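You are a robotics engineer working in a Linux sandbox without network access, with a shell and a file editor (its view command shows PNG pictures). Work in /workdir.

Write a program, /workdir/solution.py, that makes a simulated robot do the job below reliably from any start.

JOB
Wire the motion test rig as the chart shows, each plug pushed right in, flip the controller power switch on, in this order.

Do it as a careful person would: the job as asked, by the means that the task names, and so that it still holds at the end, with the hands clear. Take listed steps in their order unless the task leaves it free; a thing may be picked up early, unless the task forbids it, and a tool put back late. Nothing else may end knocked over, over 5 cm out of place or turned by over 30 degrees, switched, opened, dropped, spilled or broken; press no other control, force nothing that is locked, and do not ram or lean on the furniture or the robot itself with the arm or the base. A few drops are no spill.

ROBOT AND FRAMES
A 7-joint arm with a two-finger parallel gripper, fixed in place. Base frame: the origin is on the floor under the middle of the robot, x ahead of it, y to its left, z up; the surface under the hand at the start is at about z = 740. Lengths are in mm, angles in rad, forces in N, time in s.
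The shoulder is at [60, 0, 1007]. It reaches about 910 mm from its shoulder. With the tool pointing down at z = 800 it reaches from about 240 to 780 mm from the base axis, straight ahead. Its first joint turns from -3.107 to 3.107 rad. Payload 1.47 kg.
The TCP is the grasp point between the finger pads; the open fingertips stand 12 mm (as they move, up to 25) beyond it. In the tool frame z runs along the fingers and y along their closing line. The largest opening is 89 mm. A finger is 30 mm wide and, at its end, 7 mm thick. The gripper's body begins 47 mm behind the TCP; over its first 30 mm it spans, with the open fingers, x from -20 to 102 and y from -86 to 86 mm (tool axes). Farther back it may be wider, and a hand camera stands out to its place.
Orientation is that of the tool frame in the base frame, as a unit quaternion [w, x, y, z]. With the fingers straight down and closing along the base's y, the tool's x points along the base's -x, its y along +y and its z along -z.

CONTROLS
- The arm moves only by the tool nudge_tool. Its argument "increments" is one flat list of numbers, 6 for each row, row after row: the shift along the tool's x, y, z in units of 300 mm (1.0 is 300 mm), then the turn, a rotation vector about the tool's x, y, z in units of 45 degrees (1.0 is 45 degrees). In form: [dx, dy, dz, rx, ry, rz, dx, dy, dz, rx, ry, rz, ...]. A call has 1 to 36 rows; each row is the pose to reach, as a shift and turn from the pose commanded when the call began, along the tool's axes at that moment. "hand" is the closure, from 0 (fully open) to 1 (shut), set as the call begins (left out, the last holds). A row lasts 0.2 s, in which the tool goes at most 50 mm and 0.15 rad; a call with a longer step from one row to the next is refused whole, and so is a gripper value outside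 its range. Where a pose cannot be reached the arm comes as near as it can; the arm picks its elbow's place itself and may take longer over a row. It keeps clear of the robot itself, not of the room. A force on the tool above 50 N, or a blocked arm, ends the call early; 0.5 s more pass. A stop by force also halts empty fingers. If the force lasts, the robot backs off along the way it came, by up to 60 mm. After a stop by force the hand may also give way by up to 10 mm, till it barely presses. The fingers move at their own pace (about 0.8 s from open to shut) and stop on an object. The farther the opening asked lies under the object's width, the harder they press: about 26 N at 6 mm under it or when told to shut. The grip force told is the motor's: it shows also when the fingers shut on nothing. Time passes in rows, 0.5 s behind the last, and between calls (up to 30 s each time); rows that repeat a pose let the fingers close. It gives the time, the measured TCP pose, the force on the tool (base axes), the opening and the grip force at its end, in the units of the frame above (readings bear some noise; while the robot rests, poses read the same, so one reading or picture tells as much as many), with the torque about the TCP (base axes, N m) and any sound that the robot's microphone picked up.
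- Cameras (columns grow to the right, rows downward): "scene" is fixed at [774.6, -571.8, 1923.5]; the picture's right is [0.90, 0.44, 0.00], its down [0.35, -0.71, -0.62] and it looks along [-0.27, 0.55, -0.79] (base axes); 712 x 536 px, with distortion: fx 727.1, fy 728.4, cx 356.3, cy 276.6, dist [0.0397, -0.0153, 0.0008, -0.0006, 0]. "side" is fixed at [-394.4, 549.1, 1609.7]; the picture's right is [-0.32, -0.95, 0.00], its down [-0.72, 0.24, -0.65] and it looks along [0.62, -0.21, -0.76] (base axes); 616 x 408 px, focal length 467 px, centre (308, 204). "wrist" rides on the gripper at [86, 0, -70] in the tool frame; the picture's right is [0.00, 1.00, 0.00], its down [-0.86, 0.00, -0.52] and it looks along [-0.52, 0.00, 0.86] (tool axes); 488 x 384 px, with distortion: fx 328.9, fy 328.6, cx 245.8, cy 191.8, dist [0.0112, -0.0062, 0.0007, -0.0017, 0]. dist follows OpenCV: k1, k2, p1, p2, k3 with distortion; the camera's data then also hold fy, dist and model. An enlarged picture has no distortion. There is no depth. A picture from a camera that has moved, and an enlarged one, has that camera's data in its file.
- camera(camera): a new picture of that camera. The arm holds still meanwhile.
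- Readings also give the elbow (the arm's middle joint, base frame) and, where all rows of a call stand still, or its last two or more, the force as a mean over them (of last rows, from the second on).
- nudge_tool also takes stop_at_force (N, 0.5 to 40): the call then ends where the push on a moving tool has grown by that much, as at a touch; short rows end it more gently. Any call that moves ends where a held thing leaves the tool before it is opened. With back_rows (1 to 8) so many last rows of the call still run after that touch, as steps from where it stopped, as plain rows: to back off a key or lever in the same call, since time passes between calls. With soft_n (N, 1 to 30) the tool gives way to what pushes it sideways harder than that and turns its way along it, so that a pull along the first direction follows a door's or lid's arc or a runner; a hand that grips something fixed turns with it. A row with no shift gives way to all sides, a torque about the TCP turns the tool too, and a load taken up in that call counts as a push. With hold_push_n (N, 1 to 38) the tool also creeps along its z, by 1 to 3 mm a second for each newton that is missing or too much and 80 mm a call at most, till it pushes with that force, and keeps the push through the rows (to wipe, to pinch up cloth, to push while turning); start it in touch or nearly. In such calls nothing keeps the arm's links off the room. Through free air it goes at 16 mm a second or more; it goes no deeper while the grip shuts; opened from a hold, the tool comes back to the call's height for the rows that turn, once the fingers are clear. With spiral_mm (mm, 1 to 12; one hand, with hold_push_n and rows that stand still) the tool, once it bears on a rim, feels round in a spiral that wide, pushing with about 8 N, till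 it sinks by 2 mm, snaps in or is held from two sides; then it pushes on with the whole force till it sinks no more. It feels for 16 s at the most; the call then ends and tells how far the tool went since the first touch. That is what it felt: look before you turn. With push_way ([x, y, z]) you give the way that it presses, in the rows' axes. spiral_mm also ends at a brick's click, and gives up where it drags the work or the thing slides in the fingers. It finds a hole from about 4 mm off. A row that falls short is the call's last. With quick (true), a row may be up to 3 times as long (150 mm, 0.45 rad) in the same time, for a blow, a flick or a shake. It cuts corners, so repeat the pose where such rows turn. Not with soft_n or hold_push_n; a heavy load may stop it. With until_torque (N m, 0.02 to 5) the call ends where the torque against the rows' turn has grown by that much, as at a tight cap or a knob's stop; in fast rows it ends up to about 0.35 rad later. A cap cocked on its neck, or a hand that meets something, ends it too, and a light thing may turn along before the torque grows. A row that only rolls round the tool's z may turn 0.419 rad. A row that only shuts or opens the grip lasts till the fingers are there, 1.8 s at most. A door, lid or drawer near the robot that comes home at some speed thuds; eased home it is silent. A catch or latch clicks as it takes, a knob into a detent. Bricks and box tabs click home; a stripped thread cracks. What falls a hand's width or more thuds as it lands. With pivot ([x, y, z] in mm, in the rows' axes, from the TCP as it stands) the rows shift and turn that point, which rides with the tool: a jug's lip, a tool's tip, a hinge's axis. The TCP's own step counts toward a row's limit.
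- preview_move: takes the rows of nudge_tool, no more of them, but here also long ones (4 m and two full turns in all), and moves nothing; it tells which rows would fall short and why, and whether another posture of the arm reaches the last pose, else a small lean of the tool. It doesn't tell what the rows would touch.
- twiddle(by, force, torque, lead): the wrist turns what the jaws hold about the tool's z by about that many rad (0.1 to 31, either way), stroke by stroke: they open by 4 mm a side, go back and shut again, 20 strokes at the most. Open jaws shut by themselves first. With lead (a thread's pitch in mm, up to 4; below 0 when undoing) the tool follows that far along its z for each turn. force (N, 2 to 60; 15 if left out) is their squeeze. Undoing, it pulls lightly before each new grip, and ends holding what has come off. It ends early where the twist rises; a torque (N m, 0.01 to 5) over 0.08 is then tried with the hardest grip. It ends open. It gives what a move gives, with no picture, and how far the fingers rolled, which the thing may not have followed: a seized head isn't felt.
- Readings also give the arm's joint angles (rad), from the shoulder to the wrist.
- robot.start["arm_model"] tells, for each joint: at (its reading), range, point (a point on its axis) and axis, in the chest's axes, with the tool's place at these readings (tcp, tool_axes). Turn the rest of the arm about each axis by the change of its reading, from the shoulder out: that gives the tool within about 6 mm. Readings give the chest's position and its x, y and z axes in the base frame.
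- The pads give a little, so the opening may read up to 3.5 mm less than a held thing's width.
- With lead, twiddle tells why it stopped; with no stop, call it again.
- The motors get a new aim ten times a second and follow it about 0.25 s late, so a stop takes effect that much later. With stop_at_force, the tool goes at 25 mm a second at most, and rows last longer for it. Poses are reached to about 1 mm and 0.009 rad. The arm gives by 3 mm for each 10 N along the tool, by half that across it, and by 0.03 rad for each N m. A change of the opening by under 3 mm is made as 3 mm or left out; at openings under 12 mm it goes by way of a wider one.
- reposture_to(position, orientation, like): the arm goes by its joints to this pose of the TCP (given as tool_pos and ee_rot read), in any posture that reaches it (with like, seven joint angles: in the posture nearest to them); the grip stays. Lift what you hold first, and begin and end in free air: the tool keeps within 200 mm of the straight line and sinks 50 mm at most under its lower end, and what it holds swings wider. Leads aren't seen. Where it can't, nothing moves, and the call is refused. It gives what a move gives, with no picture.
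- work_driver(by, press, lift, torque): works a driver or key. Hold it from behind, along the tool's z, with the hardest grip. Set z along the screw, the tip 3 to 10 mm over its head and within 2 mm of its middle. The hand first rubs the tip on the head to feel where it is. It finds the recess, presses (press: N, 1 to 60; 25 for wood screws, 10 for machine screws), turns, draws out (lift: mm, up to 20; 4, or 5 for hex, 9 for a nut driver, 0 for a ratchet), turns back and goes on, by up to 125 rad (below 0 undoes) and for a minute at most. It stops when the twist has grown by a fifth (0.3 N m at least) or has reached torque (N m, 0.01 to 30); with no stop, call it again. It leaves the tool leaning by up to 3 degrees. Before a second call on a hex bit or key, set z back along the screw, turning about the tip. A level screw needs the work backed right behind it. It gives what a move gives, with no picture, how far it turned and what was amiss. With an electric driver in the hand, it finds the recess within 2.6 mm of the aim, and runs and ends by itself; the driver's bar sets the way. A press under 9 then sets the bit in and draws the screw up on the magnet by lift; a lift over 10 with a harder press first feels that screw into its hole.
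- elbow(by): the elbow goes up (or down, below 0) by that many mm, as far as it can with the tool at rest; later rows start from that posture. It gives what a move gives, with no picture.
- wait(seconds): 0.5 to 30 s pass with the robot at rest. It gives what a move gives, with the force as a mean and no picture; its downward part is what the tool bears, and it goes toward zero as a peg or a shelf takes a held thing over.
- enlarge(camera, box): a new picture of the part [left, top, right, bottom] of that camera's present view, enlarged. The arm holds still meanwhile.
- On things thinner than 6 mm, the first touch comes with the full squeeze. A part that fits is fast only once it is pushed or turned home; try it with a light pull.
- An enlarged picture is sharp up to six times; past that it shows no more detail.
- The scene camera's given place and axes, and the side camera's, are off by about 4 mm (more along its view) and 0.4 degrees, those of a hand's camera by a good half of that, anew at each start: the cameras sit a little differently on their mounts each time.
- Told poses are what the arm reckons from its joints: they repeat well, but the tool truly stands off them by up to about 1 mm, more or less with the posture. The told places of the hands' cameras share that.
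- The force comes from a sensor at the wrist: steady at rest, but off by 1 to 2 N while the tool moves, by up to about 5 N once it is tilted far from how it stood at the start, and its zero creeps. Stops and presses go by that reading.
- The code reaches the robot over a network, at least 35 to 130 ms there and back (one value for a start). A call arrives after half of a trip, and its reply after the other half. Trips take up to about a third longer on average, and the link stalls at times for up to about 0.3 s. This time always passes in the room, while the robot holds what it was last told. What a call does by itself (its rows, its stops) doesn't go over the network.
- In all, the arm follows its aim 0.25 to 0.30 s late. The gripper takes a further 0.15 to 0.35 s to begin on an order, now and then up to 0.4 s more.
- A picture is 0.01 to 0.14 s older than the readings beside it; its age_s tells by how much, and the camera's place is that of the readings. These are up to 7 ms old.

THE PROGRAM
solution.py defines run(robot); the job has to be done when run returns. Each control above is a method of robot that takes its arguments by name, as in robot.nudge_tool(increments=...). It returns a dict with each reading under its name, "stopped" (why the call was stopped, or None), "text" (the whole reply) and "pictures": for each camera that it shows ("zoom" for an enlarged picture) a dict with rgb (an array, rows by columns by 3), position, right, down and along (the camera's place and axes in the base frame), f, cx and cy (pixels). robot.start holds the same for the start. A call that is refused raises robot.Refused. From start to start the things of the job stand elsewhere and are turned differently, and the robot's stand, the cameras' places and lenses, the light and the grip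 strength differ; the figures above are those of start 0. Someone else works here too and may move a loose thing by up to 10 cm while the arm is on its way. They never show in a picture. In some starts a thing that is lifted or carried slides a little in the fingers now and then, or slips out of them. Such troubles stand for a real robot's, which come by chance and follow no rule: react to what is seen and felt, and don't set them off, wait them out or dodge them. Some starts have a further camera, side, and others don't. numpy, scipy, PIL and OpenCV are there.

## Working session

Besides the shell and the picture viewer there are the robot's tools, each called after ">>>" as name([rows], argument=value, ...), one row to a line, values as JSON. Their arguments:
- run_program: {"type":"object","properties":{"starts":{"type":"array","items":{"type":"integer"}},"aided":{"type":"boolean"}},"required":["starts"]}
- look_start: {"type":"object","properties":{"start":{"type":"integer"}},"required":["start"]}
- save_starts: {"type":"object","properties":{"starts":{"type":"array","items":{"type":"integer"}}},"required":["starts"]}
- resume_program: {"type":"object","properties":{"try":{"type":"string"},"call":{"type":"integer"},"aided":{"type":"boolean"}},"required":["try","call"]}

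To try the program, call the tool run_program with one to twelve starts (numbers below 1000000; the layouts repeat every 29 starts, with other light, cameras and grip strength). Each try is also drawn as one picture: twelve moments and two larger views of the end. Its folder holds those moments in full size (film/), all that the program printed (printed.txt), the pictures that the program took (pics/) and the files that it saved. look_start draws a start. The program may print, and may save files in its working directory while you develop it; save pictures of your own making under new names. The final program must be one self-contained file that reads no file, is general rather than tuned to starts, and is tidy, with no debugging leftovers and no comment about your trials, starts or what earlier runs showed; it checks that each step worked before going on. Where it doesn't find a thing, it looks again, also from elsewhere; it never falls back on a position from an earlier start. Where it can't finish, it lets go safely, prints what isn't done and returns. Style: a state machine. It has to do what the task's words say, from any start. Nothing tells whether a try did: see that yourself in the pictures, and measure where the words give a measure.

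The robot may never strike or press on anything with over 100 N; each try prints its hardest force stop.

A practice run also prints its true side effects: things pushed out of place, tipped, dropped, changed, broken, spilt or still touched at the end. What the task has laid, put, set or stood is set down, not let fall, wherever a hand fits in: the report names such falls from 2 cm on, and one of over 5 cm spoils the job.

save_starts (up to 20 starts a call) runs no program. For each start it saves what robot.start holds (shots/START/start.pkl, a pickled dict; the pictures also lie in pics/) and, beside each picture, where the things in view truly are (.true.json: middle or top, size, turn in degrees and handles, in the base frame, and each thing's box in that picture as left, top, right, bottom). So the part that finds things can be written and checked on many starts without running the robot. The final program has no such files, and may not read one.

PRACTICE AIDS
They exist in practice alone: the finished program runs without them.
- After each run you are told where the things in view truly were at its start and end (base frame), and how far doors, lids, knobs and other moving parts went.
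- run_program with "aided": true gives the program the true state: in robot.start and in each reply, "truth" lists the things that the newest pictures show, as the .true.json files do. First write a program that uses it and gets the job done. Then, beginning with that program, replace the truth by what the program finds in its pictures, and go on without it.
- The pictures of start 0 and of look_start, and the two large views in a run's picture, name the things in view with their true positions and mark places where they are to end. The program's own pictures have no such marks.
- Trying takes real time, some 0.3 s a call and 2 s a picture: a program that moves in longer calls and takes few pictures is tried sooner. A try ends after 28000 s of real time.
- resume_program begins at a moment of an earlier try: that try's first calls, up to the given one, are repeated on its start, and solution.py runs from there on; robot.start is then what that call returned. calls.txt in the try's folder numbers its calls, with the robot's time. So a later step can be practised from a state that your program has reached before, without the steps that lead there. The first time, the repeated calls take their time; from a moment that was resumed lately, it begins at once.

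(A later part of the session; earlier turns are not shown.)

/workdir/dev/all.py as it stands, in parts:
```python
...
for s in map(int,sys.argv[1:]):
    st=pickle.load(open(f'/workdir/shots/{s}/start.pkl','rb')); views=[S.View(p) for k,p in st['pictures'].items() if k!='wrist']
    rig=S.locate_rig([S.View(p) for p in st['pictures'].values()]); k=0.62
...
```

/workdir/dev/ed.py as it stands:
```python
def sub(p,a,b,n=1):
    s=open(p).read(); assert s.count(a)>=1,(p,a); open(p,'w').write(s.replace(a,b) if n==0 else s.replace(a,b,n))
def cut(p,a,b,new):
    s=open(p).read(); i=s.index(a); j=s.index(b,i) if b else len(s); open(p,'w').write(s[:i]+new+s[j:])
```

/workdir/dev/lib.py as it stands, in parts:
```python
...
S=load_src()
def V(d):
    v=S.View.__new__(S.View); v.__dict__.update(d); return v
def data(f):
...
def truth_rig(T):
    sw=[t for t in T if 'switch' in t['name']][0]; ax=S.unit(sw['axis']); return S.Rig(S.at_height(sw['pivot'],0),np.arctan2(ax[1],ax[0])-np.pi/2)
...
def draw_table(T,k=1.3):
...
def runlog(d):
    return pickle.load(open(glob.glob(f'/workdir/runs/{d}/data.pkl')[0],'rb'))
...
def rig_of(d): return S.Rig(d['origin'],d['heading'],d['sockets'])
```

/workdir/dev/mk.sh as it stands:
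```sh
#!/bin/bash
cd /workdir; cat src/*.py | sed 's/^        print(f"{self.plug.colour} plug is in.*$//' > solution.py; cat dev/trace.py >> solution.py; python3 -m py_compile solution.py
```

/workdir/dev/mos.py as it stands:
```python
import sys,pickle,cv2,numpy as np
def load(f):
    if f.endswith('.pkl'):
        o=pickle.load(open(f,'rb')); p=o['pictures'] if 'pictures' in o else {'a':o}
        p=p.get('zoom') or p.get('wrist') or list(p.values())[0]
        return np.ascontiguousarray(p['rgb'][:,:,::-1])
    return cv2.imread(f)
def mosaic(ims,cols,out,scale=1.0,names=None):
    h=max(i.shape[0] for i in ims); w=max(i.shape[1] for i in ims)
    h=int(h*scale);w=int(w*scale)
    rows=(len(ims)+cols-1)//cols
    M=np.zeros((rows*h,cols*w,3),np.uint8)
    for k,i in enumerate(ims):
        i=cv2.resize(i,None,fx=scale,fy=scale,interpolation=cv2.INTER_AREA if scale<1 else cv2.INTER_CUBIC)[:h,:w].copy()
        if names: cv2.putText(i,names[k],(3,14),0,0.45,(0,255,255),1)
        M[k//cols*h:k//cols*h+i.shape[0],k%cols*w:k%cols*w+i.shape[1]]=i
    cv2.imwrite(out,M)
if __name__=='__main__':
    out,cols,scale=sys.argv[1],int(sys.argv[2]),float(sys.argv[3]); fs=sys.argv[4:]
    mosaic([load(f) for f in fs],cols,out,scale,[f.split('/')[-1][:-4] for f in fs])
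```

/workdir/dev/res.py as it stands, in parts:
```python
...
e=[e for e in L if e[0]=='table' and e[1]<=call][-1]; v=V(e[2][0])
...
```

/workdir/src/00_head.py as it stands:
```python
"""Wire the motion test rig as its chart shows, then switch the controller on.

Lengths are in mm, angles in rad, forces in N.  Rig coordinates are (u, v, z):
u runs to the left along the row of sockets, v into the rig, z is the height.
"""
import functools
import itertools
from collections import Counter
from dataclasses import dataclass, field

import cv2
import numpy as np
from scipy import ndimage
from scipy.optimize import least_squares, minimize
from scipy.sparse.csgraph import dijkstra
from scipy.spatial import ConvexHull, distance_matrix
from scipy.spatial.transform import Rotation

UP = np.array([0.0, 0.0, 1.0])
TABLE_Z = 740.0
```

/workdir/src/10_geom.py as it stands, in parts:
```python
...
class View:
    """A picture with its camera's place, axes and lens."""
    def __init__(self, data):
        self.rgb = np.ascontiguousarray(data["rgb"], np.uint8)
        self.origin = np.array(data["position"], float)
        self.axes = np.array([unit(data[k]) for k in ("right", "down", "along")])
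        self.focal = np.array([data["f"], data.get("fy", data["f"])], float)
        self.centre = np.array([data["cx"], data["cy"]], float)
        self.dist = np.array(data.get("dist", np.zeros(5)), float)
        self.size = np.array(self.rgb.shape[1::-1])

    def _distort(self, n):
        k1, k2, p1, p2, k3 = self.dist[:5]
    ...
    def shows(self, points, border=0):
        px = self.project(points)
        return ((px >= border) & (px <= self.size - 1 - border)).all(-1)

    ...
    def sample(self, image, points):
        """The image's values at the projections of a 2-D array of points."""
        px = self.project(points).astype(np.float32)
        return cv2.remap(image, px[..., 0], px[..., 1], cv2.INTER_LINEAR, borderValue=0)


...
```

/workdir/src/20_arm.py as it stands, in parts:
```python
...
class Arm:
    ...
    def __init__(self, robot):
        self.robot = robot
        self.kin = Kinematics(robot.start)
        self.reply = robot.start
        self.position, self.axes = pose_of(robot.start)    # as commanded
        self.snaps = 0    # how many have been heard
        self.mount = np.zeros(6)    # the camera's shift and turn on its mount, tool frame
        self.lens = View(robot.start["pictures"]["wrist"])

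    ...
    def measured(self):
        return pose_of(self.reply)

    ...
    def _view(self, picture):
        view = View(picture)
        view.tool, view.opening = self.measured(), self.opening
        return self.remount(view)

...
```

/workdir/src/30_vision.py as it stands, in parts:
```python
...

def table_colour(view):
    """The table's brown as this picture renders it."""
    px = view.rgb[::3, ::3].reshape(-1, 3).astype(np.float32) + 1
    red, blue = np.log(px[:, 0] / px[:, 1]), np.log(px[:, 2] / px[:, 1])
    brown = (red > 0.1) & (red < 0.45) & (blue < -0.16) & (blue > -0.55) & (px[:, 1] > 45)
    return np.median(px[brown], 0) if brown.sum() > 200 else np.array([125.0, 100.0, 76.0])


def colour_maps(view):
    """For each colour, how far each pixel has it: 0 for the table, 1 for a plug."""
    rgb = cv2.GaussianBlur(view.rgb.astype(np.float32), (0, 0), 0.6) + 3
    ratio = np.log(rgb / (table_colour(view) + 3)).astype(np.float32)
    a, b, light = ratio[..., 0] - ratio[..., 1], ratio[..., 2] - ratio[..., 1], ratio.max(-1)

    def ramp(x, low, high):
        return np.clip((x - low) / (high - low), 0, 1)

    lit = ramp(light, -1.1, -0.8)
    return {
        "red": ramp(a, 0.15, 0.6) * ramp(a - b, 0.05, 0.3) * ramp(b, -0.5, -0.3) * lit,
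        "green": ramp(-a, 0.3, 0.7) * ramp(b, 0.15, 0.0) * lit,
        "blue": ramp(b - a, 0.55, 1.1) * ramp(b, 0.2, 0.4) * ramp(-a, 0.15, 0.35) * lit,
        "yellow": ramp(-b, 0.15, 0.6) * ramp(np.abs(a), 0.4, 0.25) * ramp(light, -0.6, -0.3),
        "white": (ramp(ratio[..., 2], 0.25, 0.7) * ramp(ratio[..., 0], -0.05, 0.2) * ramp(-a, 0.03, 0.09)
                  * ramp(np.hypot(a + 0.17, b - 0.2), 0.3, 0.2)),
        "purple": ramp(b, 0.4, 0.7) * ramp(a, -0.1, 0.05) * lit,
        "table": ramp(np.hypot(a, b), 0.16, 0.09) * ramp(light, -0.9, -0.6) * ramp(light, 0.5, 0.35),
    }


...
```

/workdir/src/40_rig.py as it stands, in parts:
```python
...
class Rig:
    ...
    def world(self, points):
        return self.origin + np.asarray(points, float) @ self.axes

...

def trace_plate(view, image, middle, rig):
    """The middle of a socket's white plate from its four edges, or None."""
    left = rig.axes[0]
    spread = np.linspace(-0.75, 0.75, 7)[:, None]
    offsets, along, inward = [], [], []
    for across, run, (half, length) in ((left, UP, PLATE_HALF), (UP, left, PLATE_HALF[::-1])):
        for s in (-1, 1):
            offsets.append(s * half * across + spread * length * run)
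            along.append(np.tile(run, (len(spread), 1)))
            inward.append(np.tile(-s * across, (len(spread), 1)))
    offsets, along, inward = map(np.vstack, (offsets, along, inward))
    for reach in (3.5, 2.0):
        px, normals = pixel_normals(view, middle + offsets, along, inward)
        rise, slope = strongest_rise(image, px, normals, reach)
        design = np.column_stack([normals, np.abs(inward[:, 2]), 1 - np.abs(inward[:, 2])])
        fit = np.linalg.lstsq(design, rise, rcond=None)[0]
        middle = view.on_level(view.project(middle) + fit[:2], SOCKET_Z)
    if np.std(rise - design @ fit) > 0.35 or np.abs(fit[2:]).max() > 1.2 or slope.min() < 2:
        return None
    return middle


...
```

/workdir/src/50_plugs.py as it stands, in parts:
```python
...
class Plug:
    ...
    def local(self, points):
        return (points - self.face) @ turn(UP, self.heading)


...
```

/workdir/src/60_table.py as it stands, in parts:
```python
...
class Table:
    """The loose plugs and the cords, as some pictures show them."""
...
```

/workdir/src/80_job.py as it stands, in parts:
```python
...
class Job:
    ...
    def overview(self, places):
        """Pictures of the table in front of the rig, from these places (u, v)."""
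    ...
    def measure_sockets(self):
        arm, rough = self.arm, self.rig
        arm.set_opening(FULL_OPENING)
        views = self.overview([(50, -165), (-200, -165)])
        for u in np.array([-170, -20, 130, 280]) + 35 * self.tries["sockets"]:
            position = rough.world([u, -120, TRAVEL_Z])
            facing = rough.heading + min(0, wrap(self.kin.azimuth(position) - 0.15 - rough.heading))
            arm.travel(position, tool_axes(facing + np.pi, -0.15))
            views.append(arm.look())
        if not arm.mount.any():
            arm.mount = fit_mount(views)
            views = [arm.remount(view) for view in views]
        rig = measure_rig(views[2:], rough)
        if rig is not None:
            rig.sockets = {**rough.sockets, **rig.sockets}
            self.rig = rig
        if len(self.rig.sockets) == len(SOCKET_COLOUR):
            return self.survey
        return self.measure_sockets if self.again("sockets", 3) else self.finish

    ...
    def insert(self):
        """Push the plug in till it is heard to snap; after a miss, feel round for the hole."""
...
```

View /workdir/view/a.png

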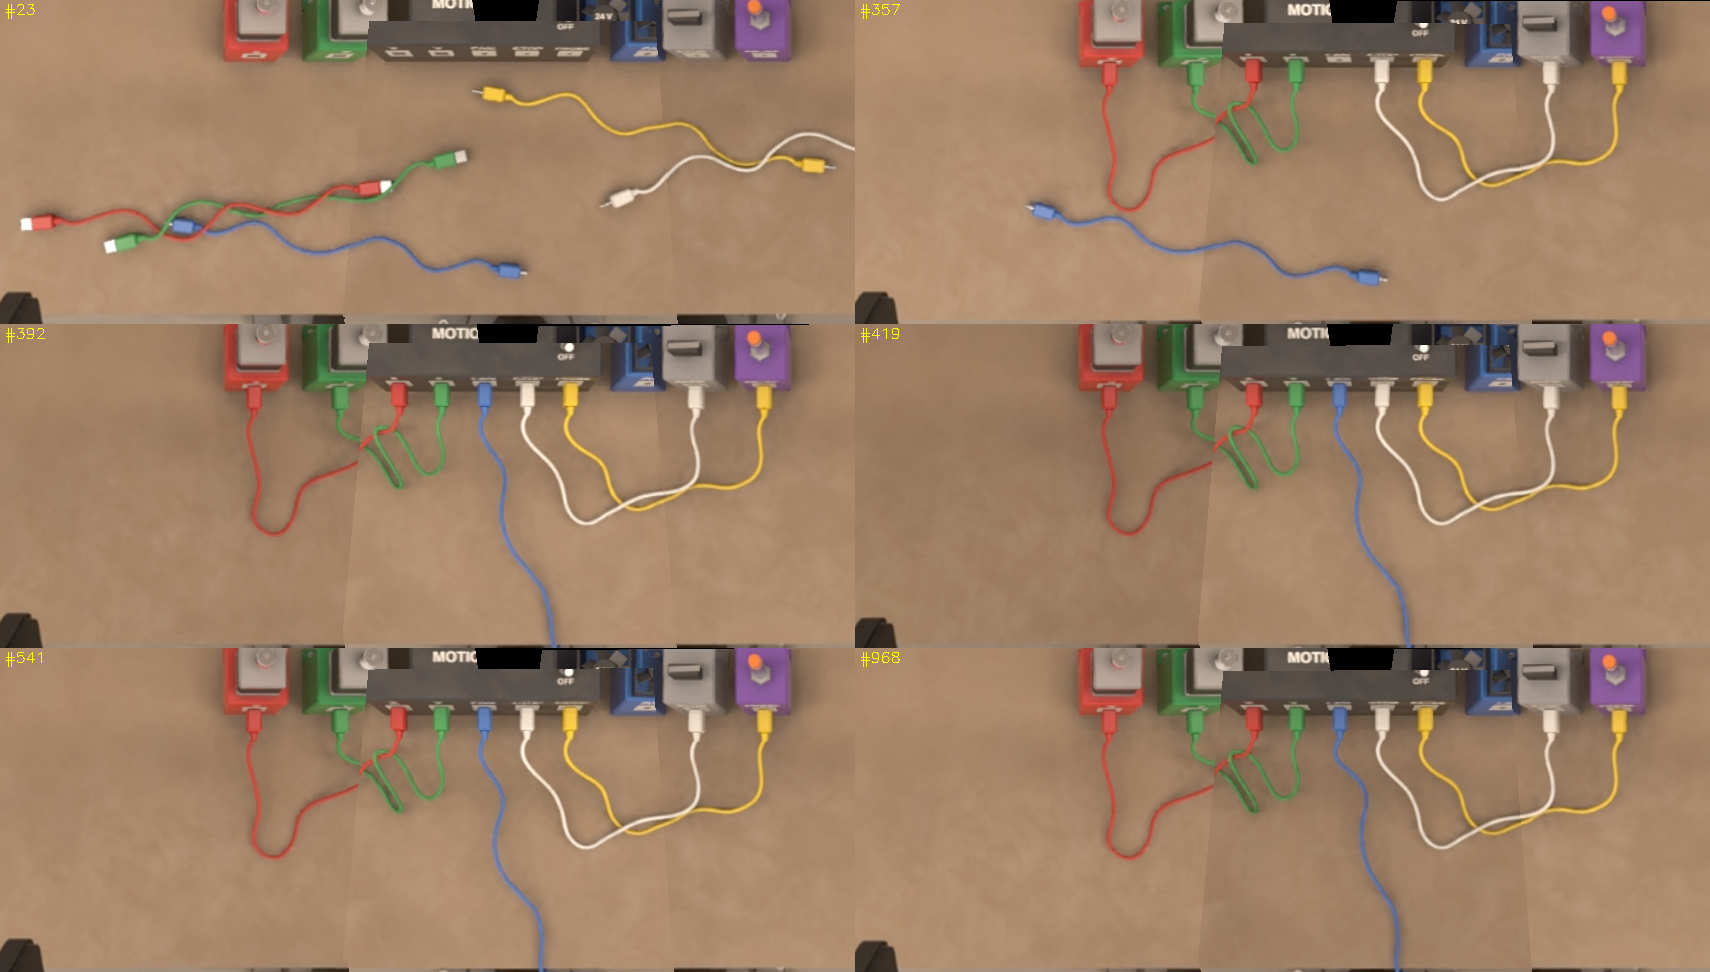

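```bash
cd /workdir; for d in runs/02[3-9]* runs/036*; do [ -f $d/log.txt ] && grep -A3 "slideplan" $d/log.txt | awk -v d=$(basename $d) '/slideplan/{k=($0~/cord/)?"cord":"plug"; s=$0; n=0; printf "\n%s %s", d, $0} /STOP/{n++; if(n==2) printf "   STOPPED row %s", $6}' ; done | grep -v start149 | sed 's/\.0//g' | cut -c1-140; grep -l "def tug" old/*/*.py | tail -3
```

```text
023_start100      slideplan ([165, -80], 'plug', [164, -85], 'by', [-19, -46])
023_start100      slideplan ([-39, -227], 'cord', [3, -219], 'by', [46, 19])
023_start100      slideplan ([-59, -52], 'cord', [34, -112], 'by', [120, -50])
023_start100      slideplan ([-59, -52], 'cord', [49, -93], 'by', [120, -50])
023_start100      slideplan ([-0, -74], 'cord', [43, -130], 'by', [120, -50])
023_start100      slideplan ([-2, -73], 'cord', [65, -147], 'by', [92, -38])
023_start100      slideplan ([-9, -61], 'cord', [32, -132], 'by', [120, -50])   STOPPED row 20:
023_start100      slideplan ([-2, -87], 'plug', [6, -97], 'by', [92, -38])
023_start100      slideplan ([1, -61], 'cord', [92, -151], 'by', [130, -0])   STOPPED row 8:
023_start100      slideplan ([3, -80], 'plug', [1, -76], 'by', [92, -38])
023_start100      slideplan ([5, -79], 'cord', [50, -152], 'by', [120, -50])
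023_start100      slideplan ([7, -89], 'plug', [19, -81], 'by', [-0, -100])
023_start100      slideplan ([2, -92], 'cord', [28, -155], 'by', [130, -0])   STOPPED row 6:
023_start100      slideplan ([13, -97], 'cord', [68, -171], 'by', [130, -0])   STOPPED row 11:
023_start100      slideplan ([14, -92], 'plug', [27, -91], 'by', [92, -38])
023_start100      slideplan ([17, -87], 'cord', [113, -152], 'by', [130, -0])   STOPPED row 15:
023_start91      slideplan ([242, -162], 'plug', [242, -162], 'by', [-120, -50])   STOPPED row 6:
023_start91      slideplan ([289, -158], 'plug', [290, -162], 'by', [-29, -69])
023_start91      slideplan ([191, -163], 'plug', [187, -160], 'by', [0, 50])   STOPPED row 3:
023_start91      slideplan ([199, -130], 'plug', [195, -127], 'by', [-130, 0])
023_start91      slideplan ([80, -193], 'plug', [80, -193], 'by', [11, -28])   STOPPED row 4:
023_start91      slideplan ([80, -206], 'plug', [80, -206], 'by', [-100, 0])
023_start91      slideplan ([85, -202], 'plug', [85, -202], 'by', [30, -0])   STOPPED row 6:
023_start91      slideplan ([93, -198], 'plug', [97, -195], 'by', [-21, -21])
023_start91      slideplan ([95, -195], 'plug', [100, -193], 'by', [11, -28])   STOPPED row 3:
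023_start91      slideplan ([95, -200], 'cord', [118, -236], 'by', [21, -21])
023_start93      slideplan ([55, -128], 'plug', [70, -136], 'by', [50, -0])
023_start93      slideplan ([47, -130], 'cord', [86, -149], 'by', [69, -29])
023_start97      slideplan ([109, -159], 'plug', [111, -155], 'by', [-46, 19])   STOPPED row 4:
028_start105      slideplan ([234, -100], 'plug', [234, -100], 'by', [-92, -38])   STOPPED row 8:
028_start106      slideplan ([271, -142], 'plug', [271, -142], 'by', [0, 30])
028_start106      slideplan ([256, -36], 'plug', [257, -48], 'by', [-35, -35])
028_start106      slideplan ([258, -36], 'plug', [259, -48], 'by', [19, -46])
028_start106      slideplan ([259, -35], 'plug', [261, -46], 'by', [-35, -35])
028_start108      slideplan ([-330, -140], 'plug', [-314, -134], 'by', [35, 35])   STOPPED row 8:
028_start113      slideplan ([233, -162], 'plug', [244, -166], 'by', [-120, -50])   STOPPED row 5:
028_start120      slideplan ([447, -180], 'plug', [458, -183], 'by', [-71, 71])   STOPPED row 4:
028_start120      slideplan ([117, -85], 'plug', [121, -89], 'by', [50, -0])   STOPPED row 4:
028_start120      slideplan ([118, -84], 'plug', [122, -86], 'by', [-0, -130])   STOPPED row 30:
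028_start120      slideplan ([98, -110], 'cord', [111, -169], 'by', [75, -0])   STOPPED row 14:
028_start120      slideplan ([90, -103], 'cord', [123, -187], 'by', [69, 29])
028_start120      slideplan ([99, -115], 'plug', [106, -133], 'by', [38, -92])
028_start126      slideplan ([-56, -17], 'cord', [-63, -64], 'by', [-29, -69])
028_start129      slideplan ([-6, -88], 'cord', [82, -143], 'by', [120, -50])
036_start132      slideplan ([38, -138], 'plug', [38, -133], 'by', [-35, 35])   STOPPED row 5:
036_start141      slideplan ([105, -66], 'plug', [93, -69], 'by', [-35, -35])
036_start143      slideplan ([34, -67], 'cord', [-83, -155], 'by', [-120, 50])
036_start143      slideplan ([-76, -112], 'plug', [-76, -112], 'by', [28, 11])   STOPPED row 4:
036_start145      slideplan ([212, -109], 'plug', [211, -104], 'by', [-53, -53])   STOPPED row 12:
036_start153      slideplan ([240, -84], 'plug', [240, -89], 'by', [-46, 19])   STOPPED row 14:
036_start158      slideplan ([64, -17], 'cord', [106, -58], 'by', [50, -120])
036_start158      slideplan ([110, -145], 'plug', [110, -145], 'by', [30, -0])   STOPPED row 3:
old/src2/80_job.py
old/src3/80_job.py
old/src4/80_job.py
```

```bash
cd /workdir; cat > dev/far.py <<'P'
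import re,glob,sys,numpy as np
U={'controller X':168,'X motor':342,'controller Y':124,'Y motor':254,'controller FAN':80,'fan':-88,'controller STOP':36,'end stop':-163,'controller PROBE':-8,'bed probe':-233}
rows=[]
for f in sorted(glob.glob('/workdir/runs/0[23]*/log.txt')):
    last=None; st=None; pend=None
    for l in open(f):
        m=re.match(r"#(\d+) (\d+)s (\w+) ?(.*)",l)
        if m:
            st=m[3]
            if st=='aim': x=eval(m[4]); col,sock=x[:2]
            if st=='release' and last is not None: pend=(col,sock,[p for p in last if p[0]==col[0]])
        elif 'table #' in l and st=='survey':
            last=[(a,int(b),int(c),int(d)) for a,b,c,d in re.findall(r"(\w)\((-?\d+),(-?\d+),(-?\d+)\|",l)]
            if pend and len(pend[2])==2:
                col,sock,ps=pend; ps=sorted(ps,key=lambda p:p[1]); other=[s for s in U if s!=sock and abs(list(U).index(s)//2-list(U).index(sock)//2)==0][0]
                near,far=(ps[0],ps[1]) if U[sock]<U[other] else (ps[1],ps[0])
                after=[p for p in last if p[0]==col[0]]
                rows.append((f.split('/')[3],sock,near[1:],far[1:],after[0][1:] if after else None,np.hypot(far[1]-U[sock],far[2]+100)))
            pend=None
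seen=set()
for r in sorted(rows,key=lambda r:r[5]):
    k=(r[1],round(r[3][0]/15),round(r[3][1]/15))
    if r[5]<235 and k not in seen: seen.add(k); print(r[0][4:],r[1].replace('controller ',''),U[r[1]],'near',r[2],'far',r[3],'->',r[4],int(r[5]))
print(len(rows))
P
python3 dev/far.py
```

```text
start143 FAN 80 near (438, -195, 93) far (73, -171, -86) -> (0, -155, -63) 71
start101 FAN 80 near (520, -120, 90) far (156, -150, -103) -> (16, -133, -84) 90
start126 FAN 80 near (369, -118, 68) far (10, -167, -96) -> (-23, -179, -72) 96
start94 Y 124 near (41, -255, -24) far (195, -169, -11) -> (244, -168, 32) 99
start149 end stop -163 near (-427, -85, -90) far (-68, -149, 113) -> (69, -169, 65) 106
start91 end stop -163 near (-424, -86, -90) far (-67, -149, 112) -> (65, -169, 62) 107
start105 end stop -163 near (-432, -73, -73) far (-82, -177, 106) -> (24, -197, 61) 111
start100 FAN 80 near (542, 21, 73) far (194, -88, -106) -> (164, -79, -81) 114
start164 Y 124 near (-41, -147, -111) far (228, -153, 3) -> (274, -128, -90) 116
start106 Y 124 near (-43, -149, -107) far (228, -159, 5) -> (269, -141, -53) 119
start145 end stop -163 near (-432, -171, -88) far (-66, -176, 91) -> (5, -170, 53) 123
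start66 Y motor 254 near (468, -65, 95) far (142, -164, -144) -> (123, -173, -150) 128
start149 FAN 80 near (410, -163, 74) far (49, -237, -97) -> None 140
start94 end stop -163 near (-418, -192, -89) far (-53, -196, 91) -> (31, -195, 63) 146
start108 end stop -163 near (-401, -108, -66) far (-53, -203, 102) -> (-36, -205, 72) 150
start107 Y motor 254 near (487, -142, 87) far (129, -185, -89) -> (59, -187, -55) 151
start66 end stop -163 near (-409, -166, -84) far (-49, -207, 100) -> (49, -243, 89) 156
start97 bed probe -233 near (-448, 7, -84) far (-84, -29, 93) -> (-52, -15, 9) 165
start104 X 168 near (86, -227, -82) far (339, -113, 1) -> (345, -112, 27) 171
start153 end stop -163 near (-409, -167, -84) far (-54, -241, 111) -> (43, -262, 96) 178
start109 X 168 near (39, -132, -36) far (344, -134, 66) -> (350, -130, 46) 179
start91 Y motor 254 near (334, -137, 119) far (111, -218, -29) -> (80, -231, -16) 185
start113 end stop -163 near (-349, -78, -77) far (-9, -210, 106) -> (71, -233, 132) 189
start110 X motor 342 near (472, -167, 111) far (182, -203, -56) -> (123, -215, -44) 190
start92 bed probe -233 near (-402, -66, -75) far (-49, -156, 104) -> (25, -155, 71) 192
start141 bed probe -233 near (-406, -109, -87) far (-41, -124, 91) -> (-25, -136, 54) 193
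start153 PROBE -8 near (157, -93, 81) far (-200, -149, -101) -> (-255, -149, -63) 198
start99 X 168 near (35, -166, -84) far (361, -147, 103) -> (378, -150, 114) 198
start58 Y motor 254 near (486, -207, 81) far (124, -253, -97) -> (71, -262, -90) 200
start60 bed probe -233 near (-377, -172, -109) far (-34, -68, 51) -> (-32, -68, 53) 201
start61 end stop -163 near (-276, -122, -72) far (39, -107, 30) -> (46, -108, 33) 202
start93 Y motor 254 near (415, -190, 99) far (54, -131, -79) -> (54, -130, -80) 202
start140 end stop -163 near (-329, -246, -102) far (27, -170, 77) -> (72, -159, 63) 202
start113 bed probe -233 near (-381, -161, -99) far (-26, -85, 75) -> (17, -60, 57) 207
start60 Y motor 254 near (451, -184, 81) far (89, -227, -96) -> (47, -230, -79) 208
start98 FAN 80 near (193, -101, 59) far (-108, -198, -39) -> (-119, -204, -46) 212
start143 bed probe -233 near (-383, -44, -84) far (-21, -90, 96) -> (-102, -163, -108) 212
start102 end stop -163 near (-243, -104, -52) far (39, -168, 29) -> (43, -171, 48) 213
start61 FAN 80 near (186, -133, 104) far (-136, -102, -27) -> (-153, -100, -4) 216
start164 X motor 342 near (532, -228, 89) far (170, -231, -89) -> (133, -232, -83) 216
start132 Y motor 254 near (402, -163, 95) far (38, -136, -84) -> (38, -136, -82) 218
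start106 X motor 342 near (531, -232, 90) far (168, -234, -90) -> (133, -235, -82) 219
start141 end stop -163 near (-308, -71, -89) far (57, -76, 90) -> (99, -64, 79) 221
start132 end stop -163 near (-329, -257, -97) far (33, -209, 82) -> (78, -201, 80) 224
start101 X motor 342 near (517, -213, 88) far (155, -226, -93) -> (123, -227, -84) 225
start99 bed probe -233 near (-372, -156, -93) far (-8, -131, 86) -> (-7, -131, 83) 227
start120 X motor 342 near (350, -201, 87) far (115, -87, 27) -> (115, -84, 27) 227
start140 bed probe -233 near (-365, -178, -96) far (-5, -130, 80) -> (23, -123, 57) 229
start98 end stop -163 near (-296, -77, -86) far (67, -99, 93) -> (75, -97, 51) 230
start129 end stop -163 near (-292, -126, -96) far (67, -85, 95) -> (107, -70, 66) 230
start132 bed probe -233 near (-367, -118, -98) far (-6, -57, 80) -> (17, -47, 45) 231
start92 end stop -163 near (-319, -194, -88) far (46, -199, 90) -> (85, -197, 80) 231
start158 end stop -163 near (-291, -122, -96) far (68, -80, 92) -> (107, -66, 66) 231
start100 bed probe -233 near (-357, -43, -79) far (0, -99, 94) -> (23, -92, 88) 233
196
```

```bash
cd /workdir; grep -n -A32 "def tug" old/src4/80_job.py; grep -n -A30 "def plan_tug" old/src4/70_plan.py; cat dev/res.py; ls dev
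```

```text
320:    def tug(self):
321-        """Draw a plug that cannot be taken out into the open by its cord."""
322-        arm, plan = self.arm, plan_tug(self.kin, self.table, self.plug, self.socket)
323-        if plan is None:
324-            return self.failed()
325-        grasp, goal = plan
326-        if not (self.hover(grasp.target) and self.centre_on_cord(grasp) and self.descend(grasp)):
327-            self.withdraw()
328-            return self.failed()
329-        arm.set_opening(0)
330-        floor, pull = arm.position[2], goal - grasp.target.face
331-        if arm.opening > 1.5:
332-            path = [arm.position + 3 * UP + 10 * unit(pull), arm.position + 15 * UP + 40 * unit(pull),
333-                    arm.position + 15 * UP + pull]
334-            arm.follow([(point, arm.axes) for point in path], step=10, stop_at_force=6)
335-            arm.move(at_height(arm.position, floor + 4), step=4, stop_at_force=3.5)
336-        arm.set_opening(grasp.opening)
337-        self.withdraw()
338-        self.failures[self.socket] += 0.3
339-        return self.survey
340-
341-    def centre_on_cord(self, grasp):
342-        """Shift a grasp sideways onto its cord as a close look shows it; False if it is gone."""
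343-        spot = grasp.target
344-        near = Table([self.arm.look_closely(spot.face, 2.5)], self.rig, self.filled)
345-        x, y, _ = spot.local(near.cords[spot.colour]).T
346-        across = y[(abs(x) < PAD_HALF) & (abs(y) < 14)]
347-        if len(across) < 15:
348-            return False
349-        spot.face = spot.face + level(spot.heading + np.pi / 2) * (across.min() + across.max()) / 2
350-        return True
351-
352-    # ------------------------------------------------------------- the end
152:def plan_tug(kin, table, plug, socket):
153-    """Where to pinch the plug's cord and where to draw it to, or None."""
154-    best, best_cost = None, np.inf
155-    for spot in table.trace(plug)[:36:2]:
156-        grasp, span = Grasp(spot, 0.0, 0.0, 18, -PAD_HALF, 0.8), np.linalg.norm(spot.face - plug.middle)
157-        if (table.cords_at(spot, (-18, 18), (-1, 19), plug.colour) > 8
158-                or table.cords_at(spot, (-16, 16), (9, 17)) > 32 or not fits(kin, table, grasp)):
159-            continue
160-        for heading, length in itertools.product(np.arange(0, 6.28, np.pi / 8), (50, 85, 120, 160)):
161-            goal = spot.face + length * level(heading)
162-            trail = plug.middle - goal
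163-            if np.linalg.norm(trail) < span + 30 or not -250 < table.rig.local(goal)[1] < -90:
164-                continue
165-            after = Plug(plug.colour, goal + (span + 20) * unit(trail), np.arctan2(trail[1], trail[0]), 1.0)
166-            cost = (awkwardness(kin, table, after, plug) + 0.3 * (length + span)
167-                    + 0.2 * np.linalg.norm(after.face - table.rig.sockets[socket])
168-                    + 10 * overstretch(table, socket, goal, CORD_SPAN - span))
169-            if cost < best_cost and kin.posture(goal + 35 * UP, grasp.axes) is not None:
170-                best, best_cost = (grasp, goal), cost
171-    return best
172-
173-
174-def free_spot(kin, table, plug, hold, socket):
175-    """Where on the table the held plug can be laid down and taken again easily."""
176-    rig, best, best_cost = table.rig, plug, np.inf
177-    u = rig.local(plug.face)[0]
178-    for du, v in itertools.product(range(-120, 121, 20), range(-220, -90, 15)):
179-        spot = Plug(plug.colour, rig.world([u + du, v, LYING_Z]), plug.heading, 1.0)
180-        cost = (awkwardness(kin, table, spot, plug) + 0.5 * np.linalg.norm(spot.face - plug.face)
181-                + 0.2 * np.linalg.norm(spot.face - rig.sockets[socket])
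182-                + 10 * overstretch(table, socket, spot.face, CORD_SPAN - 30))
# usage: res.py RUN CALL [experiment.py] -> solution.py that resumes at a survey table's call
import sys; sys.path.insert(0,'/workdir/dev')
from lib import *; import subprocess,base64
run,call=sys.argv[1],int(sys.argv[2]); L=runlog(run)
e=[e for e in L if e[0]=='table' and e[1]<=call][-1]; v=V(e[2][0])
s=int(run.split('start')[1]); st=pickle.load(open(f'/workdir/shots/{s%29}/start.pkl','rb'))
nom=S.View(st['pictures']['wrist']); P0,R0=S.pose_of(st); P,R=v.tool
mount=np.r_[(v.origin-P)@R-(nom.origin-P0)@R0, S.rotvec((v.axes@R).T@(nom.axes@R0))]
first=V([e for e in L if e[0]=='table'][0][2][0])
w={k:x for k,x in st['pictures']['wrist'].items() if k!='rgb'}; w.update(f=first.focal[0],fy=first.focal[1],cx=first.centre[0],cy=first.centre[1],dist=first.dist.tolist())
base={k:st[k] for k in('arm_model','chest position','chest axes','tool_pos','ee_rot')}
blob=base64.b64encode(pickle.dumps((base,w,tuple(first.size),e[3],e[4],mount))).decode()
print('mount',mount.round(4),'filled',e[4])
subprocess.run('/workdir/dev/mk.sh')
open('/workdir/solution.py','a').write(f'''
import base64
def _make(spy):
    base,w,size,rig,filled,mount=pickle.loads(base64.b64decode("{blob}")); now=spy.start
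    w['rgb']=np.zeros((size[1],size[0],3),np.uint8); spy.start=dict(now,**base); spy.start['pictures']={{'wrist':w}}
    job=Job(spy); job.arm.reply=spy._r.wait(seconds=0.5); job.arm.resync(); job.arm.mount=mount
    job.rig=Rig(rig['origin'],rig['heading'],rig['sockets']); job.filled=filled; _N[0]={call}+1
    return job,_first(job)
def _first(job): return job.survey
'''+(open(sys.argv[3]).read() if sys.argv[3:] else ''))
all.py
base.py
c1.py
c2.py
c3.py
cmp.py
col1.py
col2.py
d1.py
ed.py
ex1.py
ex2.py
ex3.py
ex4.py
exp_posture.py
exp_roll.py
far.py
g1.py
gp.py
h1.py
ih.pkl
k1.py
k2.py
kin.py
lay.py
lib.py
m1.py
m2.py
mk.sh
mos.py
o2.py
order.py
ortho.py
p1.py
p2.py
p3.py
p4.py
p5.py
pics.sh
r1.py
r2.py
res.py
s1.py
show.py
sum.sh
t1.py
t2.py
trace.py
v1.py
x1.py
x2.py
x3.py
```

>>> save_starts(starts=[1020,1021,1022,1023,1024,1025,1026,1027,1028,1029,1030,1031,1032,1033,1034,1035,1036,1037,1038,1039])

```text
shots/1020: start.pkl, pics/000_scene.true.json, pics/000_wrist.true.json, pics/000_side.true.json
shots/1021: start.pkl, pics/000_scene.true.json, pics/000_wrist.true.json, pics/000_side.true.json
shots/1022: start.pkl, pics/000_scene.true.json, pics/000_wrist.true.json, pics/000_side.true.json
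shots/1023: start.pkl, pics/000_scene.true.json, pics/000_wrist.true.json, pics/000_side.true.json
shots/1024: start.pkl, pics/000_scene.true.json, pics/000_wrist.true.json, pics/000_side.true.json
shots/1025: start.pkl, pics/000_scene.true.json, pics/000_wrist.true.json, pics/000_side.true.json
shots/1026: start.pkl, pics/000_scene.true.json, pics/000_wrist.true.json, pics/000_side.true.json
shots/1027: start.pkl, pics/000_scene.true.json, pics/000_wrist.true.json, pics/000_side.true.json
shots/1028: start.pkl, pics/000_scene.true.json, pics/000_wrist.true.json, pics/000_side.true.json
shots/1029: start.pkl, pics/000_scene.true.json, pics/000_wrist.true.json, pics/000_side.true.json
shots/1030: start.pkl, pics/000_scene.true.json, pics/000_wrist.true.json, pics/000_side.true.json
shots/1031: start.pkl, pics/000_scene.true.json, pics/000_wrist.true.json, pics/000_side.true.json
shots/1032: start.pkl, pics/000_scene.true.json, pics/000_wrist.true.json, pics/000_side.true.json
shots/1033: start.pkl, pics/000_scene.true.json, pics/000_wrist.true.json, pics/000_side.true.json
shots/1034: start.pkl, pics/000_scene.true.json, pics/000_wrist.true.json, pics/000_side.true.json
shots/1035: start.pkl, pics/000_scene.true.json, pics/000_wrist.true.json, pics/000_side.true.json
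shots/1036: start.pkl, pics/000_scene.true.json, pics/000_wrist.true.json, pics/000_side.true.json
shots/1037: start.pkl, pics/000_scene.true.json, pics/000_wrist.true.json, pics/000_side.true.json
shots/1038: start.pkl, pics/000_scene.true.json, pics/000_wrist.true.json, pics/000_side.true.json
shots/1039: start.pkl, pics/000_scene.true.json, pics/000_wrist.true.json, pics/000_side.true.json
```

>>> save_starts(starts=[1040,1041,1042,1043,1044,1045,1046,1047,1048,1049,1050,1051,1052,1053,1054,1055,1056,1057,1058,1059])

```text
shots/1040: start.pkl, pics/000_scene.true.json, pics/000_wrist.true.json, pics/000_side.true.json
shots/1041: start.pkl, pics/000_scene.true.json, pics/000_wrist.true.json, pics/000_side.true.json
shots/1042: start.pkl, pics/000_scene.true.json, pics/000_wrist.true.json, pics/000_side.true.json
shots/1043: start.pkl, pics/000_scene.true.json, pics/000_wrist.true.json, pics/000_side.true.json
shots/1044: start.pkl, pics/000_scene.true.json, pics/000_wrist.true.json, pics/000_side.true.json
shots/1045: start.pkl, pics/000_scene.true.json, pics/000_wrist.true.json, pics/000_side.true.json
shots/1046: start.pkl, pics/000_scene.true.json, pics/000_wrist.true.json, pics/000_side.true.json
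shots/1047: start.pkl, pics/000_scene.true.json, pics/000_wrist.true.json, pics/000_side.true.json
shots/1048: start.pkl, pics/000_scene.true.json, pics/000_wrist.true.json, pics/000_side.true.json
shots/1049: start.pkl, pics/000_scene.true.json, pics/000_wrist.true.json, pics/000_side.true.json
shots/1050: start.pkl, pics/000_scene.true.json, pics/000_wrist.true.json, pics/000_side.true.json
shots/1051: start.pkl, pics/000_scene.true.json, pics/000_wrist.true.json, pics/000_side.true.json
shots/1052: start.pkl, pics/000_scene.true.json, pics/000_wrist.true.json, pics/000_side.true.json
shots/1053: start.pkl, pics/000_scene.true.json, pics/000_wrist.true.json, pics/000_side.true.json
shots/1054: start.pkl, pics/000_scene.true.json, pics/000_wrist.true.json, pics/000_side.true.json
shots/1055: start.pkl, pics/000_scene.true.json, pics/000_wrist.true.json, pics/000_side.true.json
shots/1056: start.pkl, pics/000_scene.true.json, pics/000_wrist.true.json, pics/000_side.true.json
shots/1057: start.pkl, pics/000_scene.true.json, pics/000_wrist.true.json, pics/000_side.true.json
shots/1058: start.pkl, pics/000_scene.true.json, pics/000_wrist.true.json, pics/000_side.true.json
shots/1059: start.pkl, pics/000_scene.true.json, pics/000_wrist.true.json, pics/000_side.true.json
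```

```bash
cd /workdir; cat > dev/cast.py <<'P'
import sys; sys.path.insert(0,'/workdir/dev')
from lib import *; import json
rows=[]; W=[]
for s in sorted(int(x) for x in os.listdir('/workdir/shots')):
    st=pickle.load(open(f'/workdir/shots/{s}/start.pkl','rb'))
    T=json.load(open(f'/workdir/shots/{s}/pics/000_scene.true.json')); T=T['things'] if isinstance(T,dict) and 'things' in T else T
    try: rig=truth_rig(T)
    except Exception as e: print(s,'no switch'); continue
    u,v=np.meshgrid(np.arange(-400,600,5.),np.arange(-270,-30,5.)); P=rig.world(np.stack([u,v,u*0+740],-1))
    for k,p in st['pictures'].items():
        w=S.View(p); ok=w.shows(P,2)
        if ok.sum()<50: continue
        c=np.median(w.sample(w.rgb,P)[ok],0)+1
        rows.append((s,k,*c,np.log(c[0]/c[1]),np.log(c[2]/c[1])))
    W.append((s,*rig.origin[:2],rig.heading,*rig.local(st['tool_pos'])))
import matplotlib; matplotlib.use('Agg'); import matplotlib.pyplot as plt
f,a=plt.subplots(1,2,figsize=(14,6))
for k,c in zip(('scene','side','wrist'),'rgb'):
    R=np.array([r[2:] for r in rows if r[1]==k]); a[0].plot(R[:,3],R[:,4],c+'.'); a[1].plot(R[:,1],R[:,3],c+'.')
for r in rows:
    if r[1]=='wrist' and (r[5]<.12 or r[5]>.4 or r[6]>-.18 or r[6]<-.5): a[0].text(r[5],r[6],str(r[0]))
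plt.savefig('/workdir/view/a.png')
W=np.array(W); print(W.min(0).round(2),W.max(0).round(2)); print(np.unique(W[:,3].round(2)))
P
python3 dev/cast.py
```

```text
Traceback (most recent call last):
  File "/workdir/dev/cast.py", line 16, in <module>
    import matplotlib; matplotlib.use('Agg'); import matplotlib.pyplot as plt
    ^^^^^^^^^^^^^^^^^
ModuleNotFoundError: No module named 'matplotlib'
```

```bash
cd /workdir; python3 - <<'P'
import sys; sys.path.insert(0,'dev')
from ed import *
cut('dev/cast.py','import matplotlib','W=np.array(W)','''for k in ('scene','side','wrist'):
    R=np.array([r[2:] for r in rows if r[1]==k]); print(k,len(R)); print(np.percentile(R,[0,3,10,50,90,97,100],axis=0).round(2))
for r in rows:
    if r[5]<.12 or r[5]>.42 or r[6]>-.18 or r[6]<-.52: print(r[0],r[1],np.round(r[2:],2))
''')
P
python3 dev/cast.py
```

```text
scene 89
[[ 8.9000e+01  7.2000e+01  5.5000e+01  1.4000e-01 -3.5000e-01]
 [ 1.0056e+02  7.9000e+01  5.9280e+01  1.6000e-01 -3.4000e-01]
 [ 1.0860e+02  8.7600e+01  6.4000e+01  1.8000e-01 -3.3000e-01]
 [ 1.2200e+02  9.7000e+01  7.4000e+01  2.3000e-01 -2.8000e-01]
 [ 1.4460e+02  1.1820e+02  8.8200e+01  2.8000e-01 -2.4000e-01]
 [ 1.5436e+02  1.2200e+02  9.2360e+01  2.9000e-01 -2.2000e-01]
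 [ 1.5800e+02  1.2400e+02  9.8000e+01  3.1000e-01 -1.9000e-01]]
side 89
[[ 9.8000e+01  8.1000e+01  6.2000e+01  1.2000e-01 -3.5000e-01]
 [ 1.0564e+02  8.6000e+01  6.3640e+01  1.4000e-01 -3.4000e-01]
 [ 1.1000e+02  8.9800e+01  6.6800e+01  1.8000e-01 -3.2000e-01]
 [ 1.2200e+02  9.8000e+01  7.4000e+01  2.3000e-01 -2.8000e-01]
 [ 1.5000e+02  1.1600e+02  8.6400e+01  2.7000e-01 -2.3000e-01]
 [ 1.6136e+02  1.2872e+02  9.9720e+01  2.9000e-01 -2.1000e-01]
 [ 1.7400e+02  1.3400e+02  1.0700e+02  3.0000e-01 -1.8000e-01]]
wrist 89
[[ 1.0800e+02  8.6000e+01  6.2000e+01  0.0000e+00 -3.5000e-01]
 [ 1.1200e+02  8.7640e+01  6.4000e+01  1.6000e-01 -3.4000e-01]
 [ 1.1480e+02  9.0800e+01  6.7000e+01  1.8000e-01 -3.2000e-01]
 [ 1.3000e+02  1.0300e+02  7.8000e+01  2.3000e-01 -2.9000e-01]
 [ 1.5720e+02  1.2520e+02  9.4800e+01  2.9000e-01 -2.3000e-01]
 [ 1.6844e+02  1.3544e+02  1.0536e+02  3.0000e-01 -2.1000e-01]
 [ 2.5600e+02  2.5600e+02  2.0700e+02  3.1000e-01 -1.9000e-01]]
1002 wrist [ 2.56e+02  2.56e+02  2.07e+02  0.00e+00 -2.10e-01]
[   0.    416.     70.      0.   -250.95 -448.02 1063.4 ] [ 1.0590e+03  6.0900e+02  5.1600e+02  7.9000e-01  4.3027e+02 -7.4950e+01
  1.1669e+03]
[0.   0.79]
```

```bash
cd /workdir; python3 - <<'P'
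import sys; sys.path.insert(0,'/workdir/dev')
from lib import *
ims=[cv2.resize(cv2.imread(f'{d}/pics/000_{k}.png'),(560,420)) for d in ('shots/1002','runs/036_start147') for k in ('scene','side','wrist')]
mosaic(ims,3,'/workdir/view/a.png',1.0)
P
```

```text
(no output)
```

View /workdir/view/a.png

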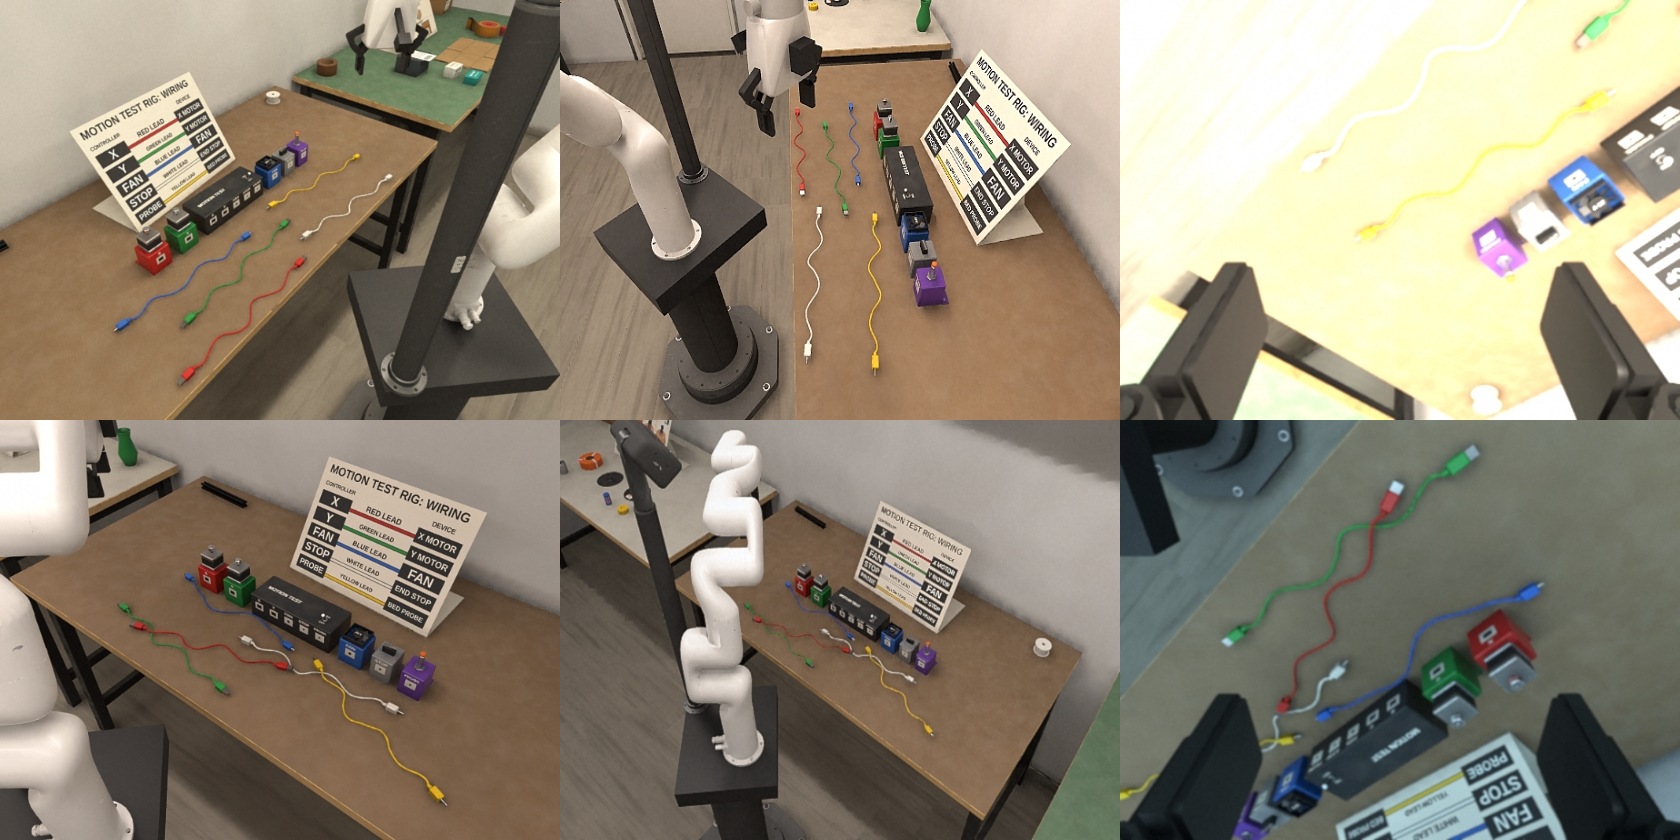

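```bash
cd /workdir; python3 - <<'P'
import sys; sys.path.insert(0,'dev')
from ed import *
cut('src/30_vision.py','def table_colour','def colour_maps','''def table_colour(view):
    """The table's brown as this picture renders it."""
    px = view.rgb[::3, ::3].reshape(-1, 3).astype(np.float32) + 1
    red, green, blue = np.log(px / view.brown).T
    alike = (abs(red - green) < 0.12) & (abs(blue - green) < 0.12) & (green > -0.8)
    return np.median(px[alike], 0) if alike.sum() > 200 else view.brown


''')
sub('src/10_geom.py','''        self.size = np.array(self.rgb.shape[1::-1])
''','''        self.size = np.array(self.rgb.shape[1::-1])
        self.brown = TABLE_BROWN    # about how this camera renders the table
''')
sub('src/00_head.py','TABLE_Z = 740.0\n','TABLE_Z = 740.0\nTABLE_BROWN = np.array([125.0, 100.0, 76.0])\n')
sub('src/20_arm.py','''        self.lens = View(''','''        self.brown = TABLE_BROWN    # the table as that camera renders it
        self.lens = View(''')
sub('src/20_arm.py','view.tool, view.opening = self.measured(), self.opening','view.tool, view.opening, view.brown = self.measured(), self.opening, self.brown')
sub('src/40_rig.py','def trace_plate(','''def brown_in(views, rig):
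    """The colour that these pictures give to the table in front of the rig."""
    u, v = np.meshgrid(np.arange(-300.0, 400.0, 5), np.arange(-220.0, -40.0, 5))
    points = rig.world(np.stack([u, v, np.full_like(u, TABLE_Z)], -1))
    samples = np.vstack([view.sample(view.rgb, points)[view.shows(points)] for view in views])
    return np.median(samples, 0) + 1 if len(samples) else TABLE_BROWN


def trace_plate(''')
sub('src/80_job.py','''        views = self.overview([(50, -165), (-200, -165)])
''','''        views = self.overview([(50, -165), (-200, -165)])
        arm.brown = brown_in(views, rough)
''')
sub('dev/lib.py',"v=S.View.__new__(S.View); v.__dict__.update(d)","v=S.View.__new__(S.View); v.brown=S.TABLE_BROWN; v.__dict__.update(d)")
sub('dev/res.py',"job.arm.mount=mount","job.arm.mount=mount; job.arm.brown=np.array({S.brown_in([V(x) for x in [e for e in L if e[0]=='table'][0][2]],rig_of(e[3])).tolist()})")
P
cat > dev/b1.py <<'P'
import sys; sys.path.insert(0,'/workdir/dev')
from lib import *
L=runlog(sys.argv[1]); e=[e for e in L if e[0]=='table' and e[1]>=int(sys.argv[2])][0]; rig=rig_of(e[3]); vs=[V(v) for v in e[2]]
b=S.brown_in(vs,rig); print(b)
for v in vs: v.brown=b
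T=S.Table(vs,rig,e[4]); print([(p.colour,rig.local(p.middle)[:2].round().tolist(),round(p.score,2)) for p in T.plugs])
cv2.imwrite('/workdir/view/a.png',draw_table(T,1.0))
P
python3 dev/b1.py 036_start147 0; dev/mk.sh
```

```text
[111. 115. 103.]
[('red', [24.0, -99.0], np.float32(1.29)), ('red', [370.0, -205.0], np.float32(1.27)), ('green', [91.0, -226.0], np.float32(1.17)), ('green', [452.0, -183.0], np.float32(1.14)), ('blue', [52.0, -41.0], np.float32(1.32)), ('blue', [414.0, 3.0], np.float32(1.29)), ('white', [137.0, -86.0], np.float32(1.28)), ('white', [-223.0, -54.0], np.float32(1.25)), ('yellow', [-375.0, -171.0], np.float32(1.3)), ('yellow', [-38.0, -48.0], np.float32(1.3))]
```

View /workdir/view/a.png

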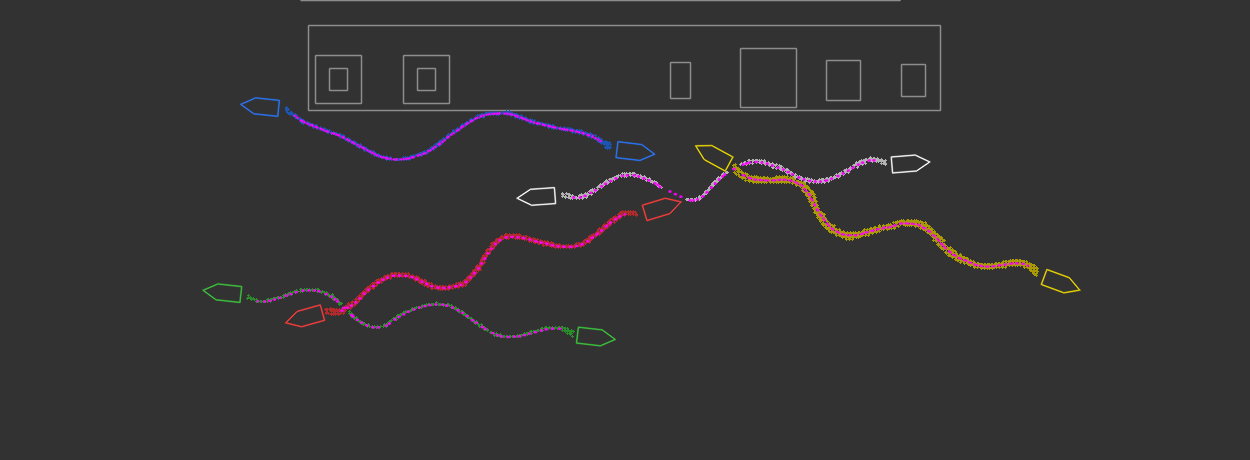

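```bash
cd /workdir; dev/mk.sh; cat >> solution.py <<'P'
MAX_PICKS=1
P
```

```text
(no output)
```

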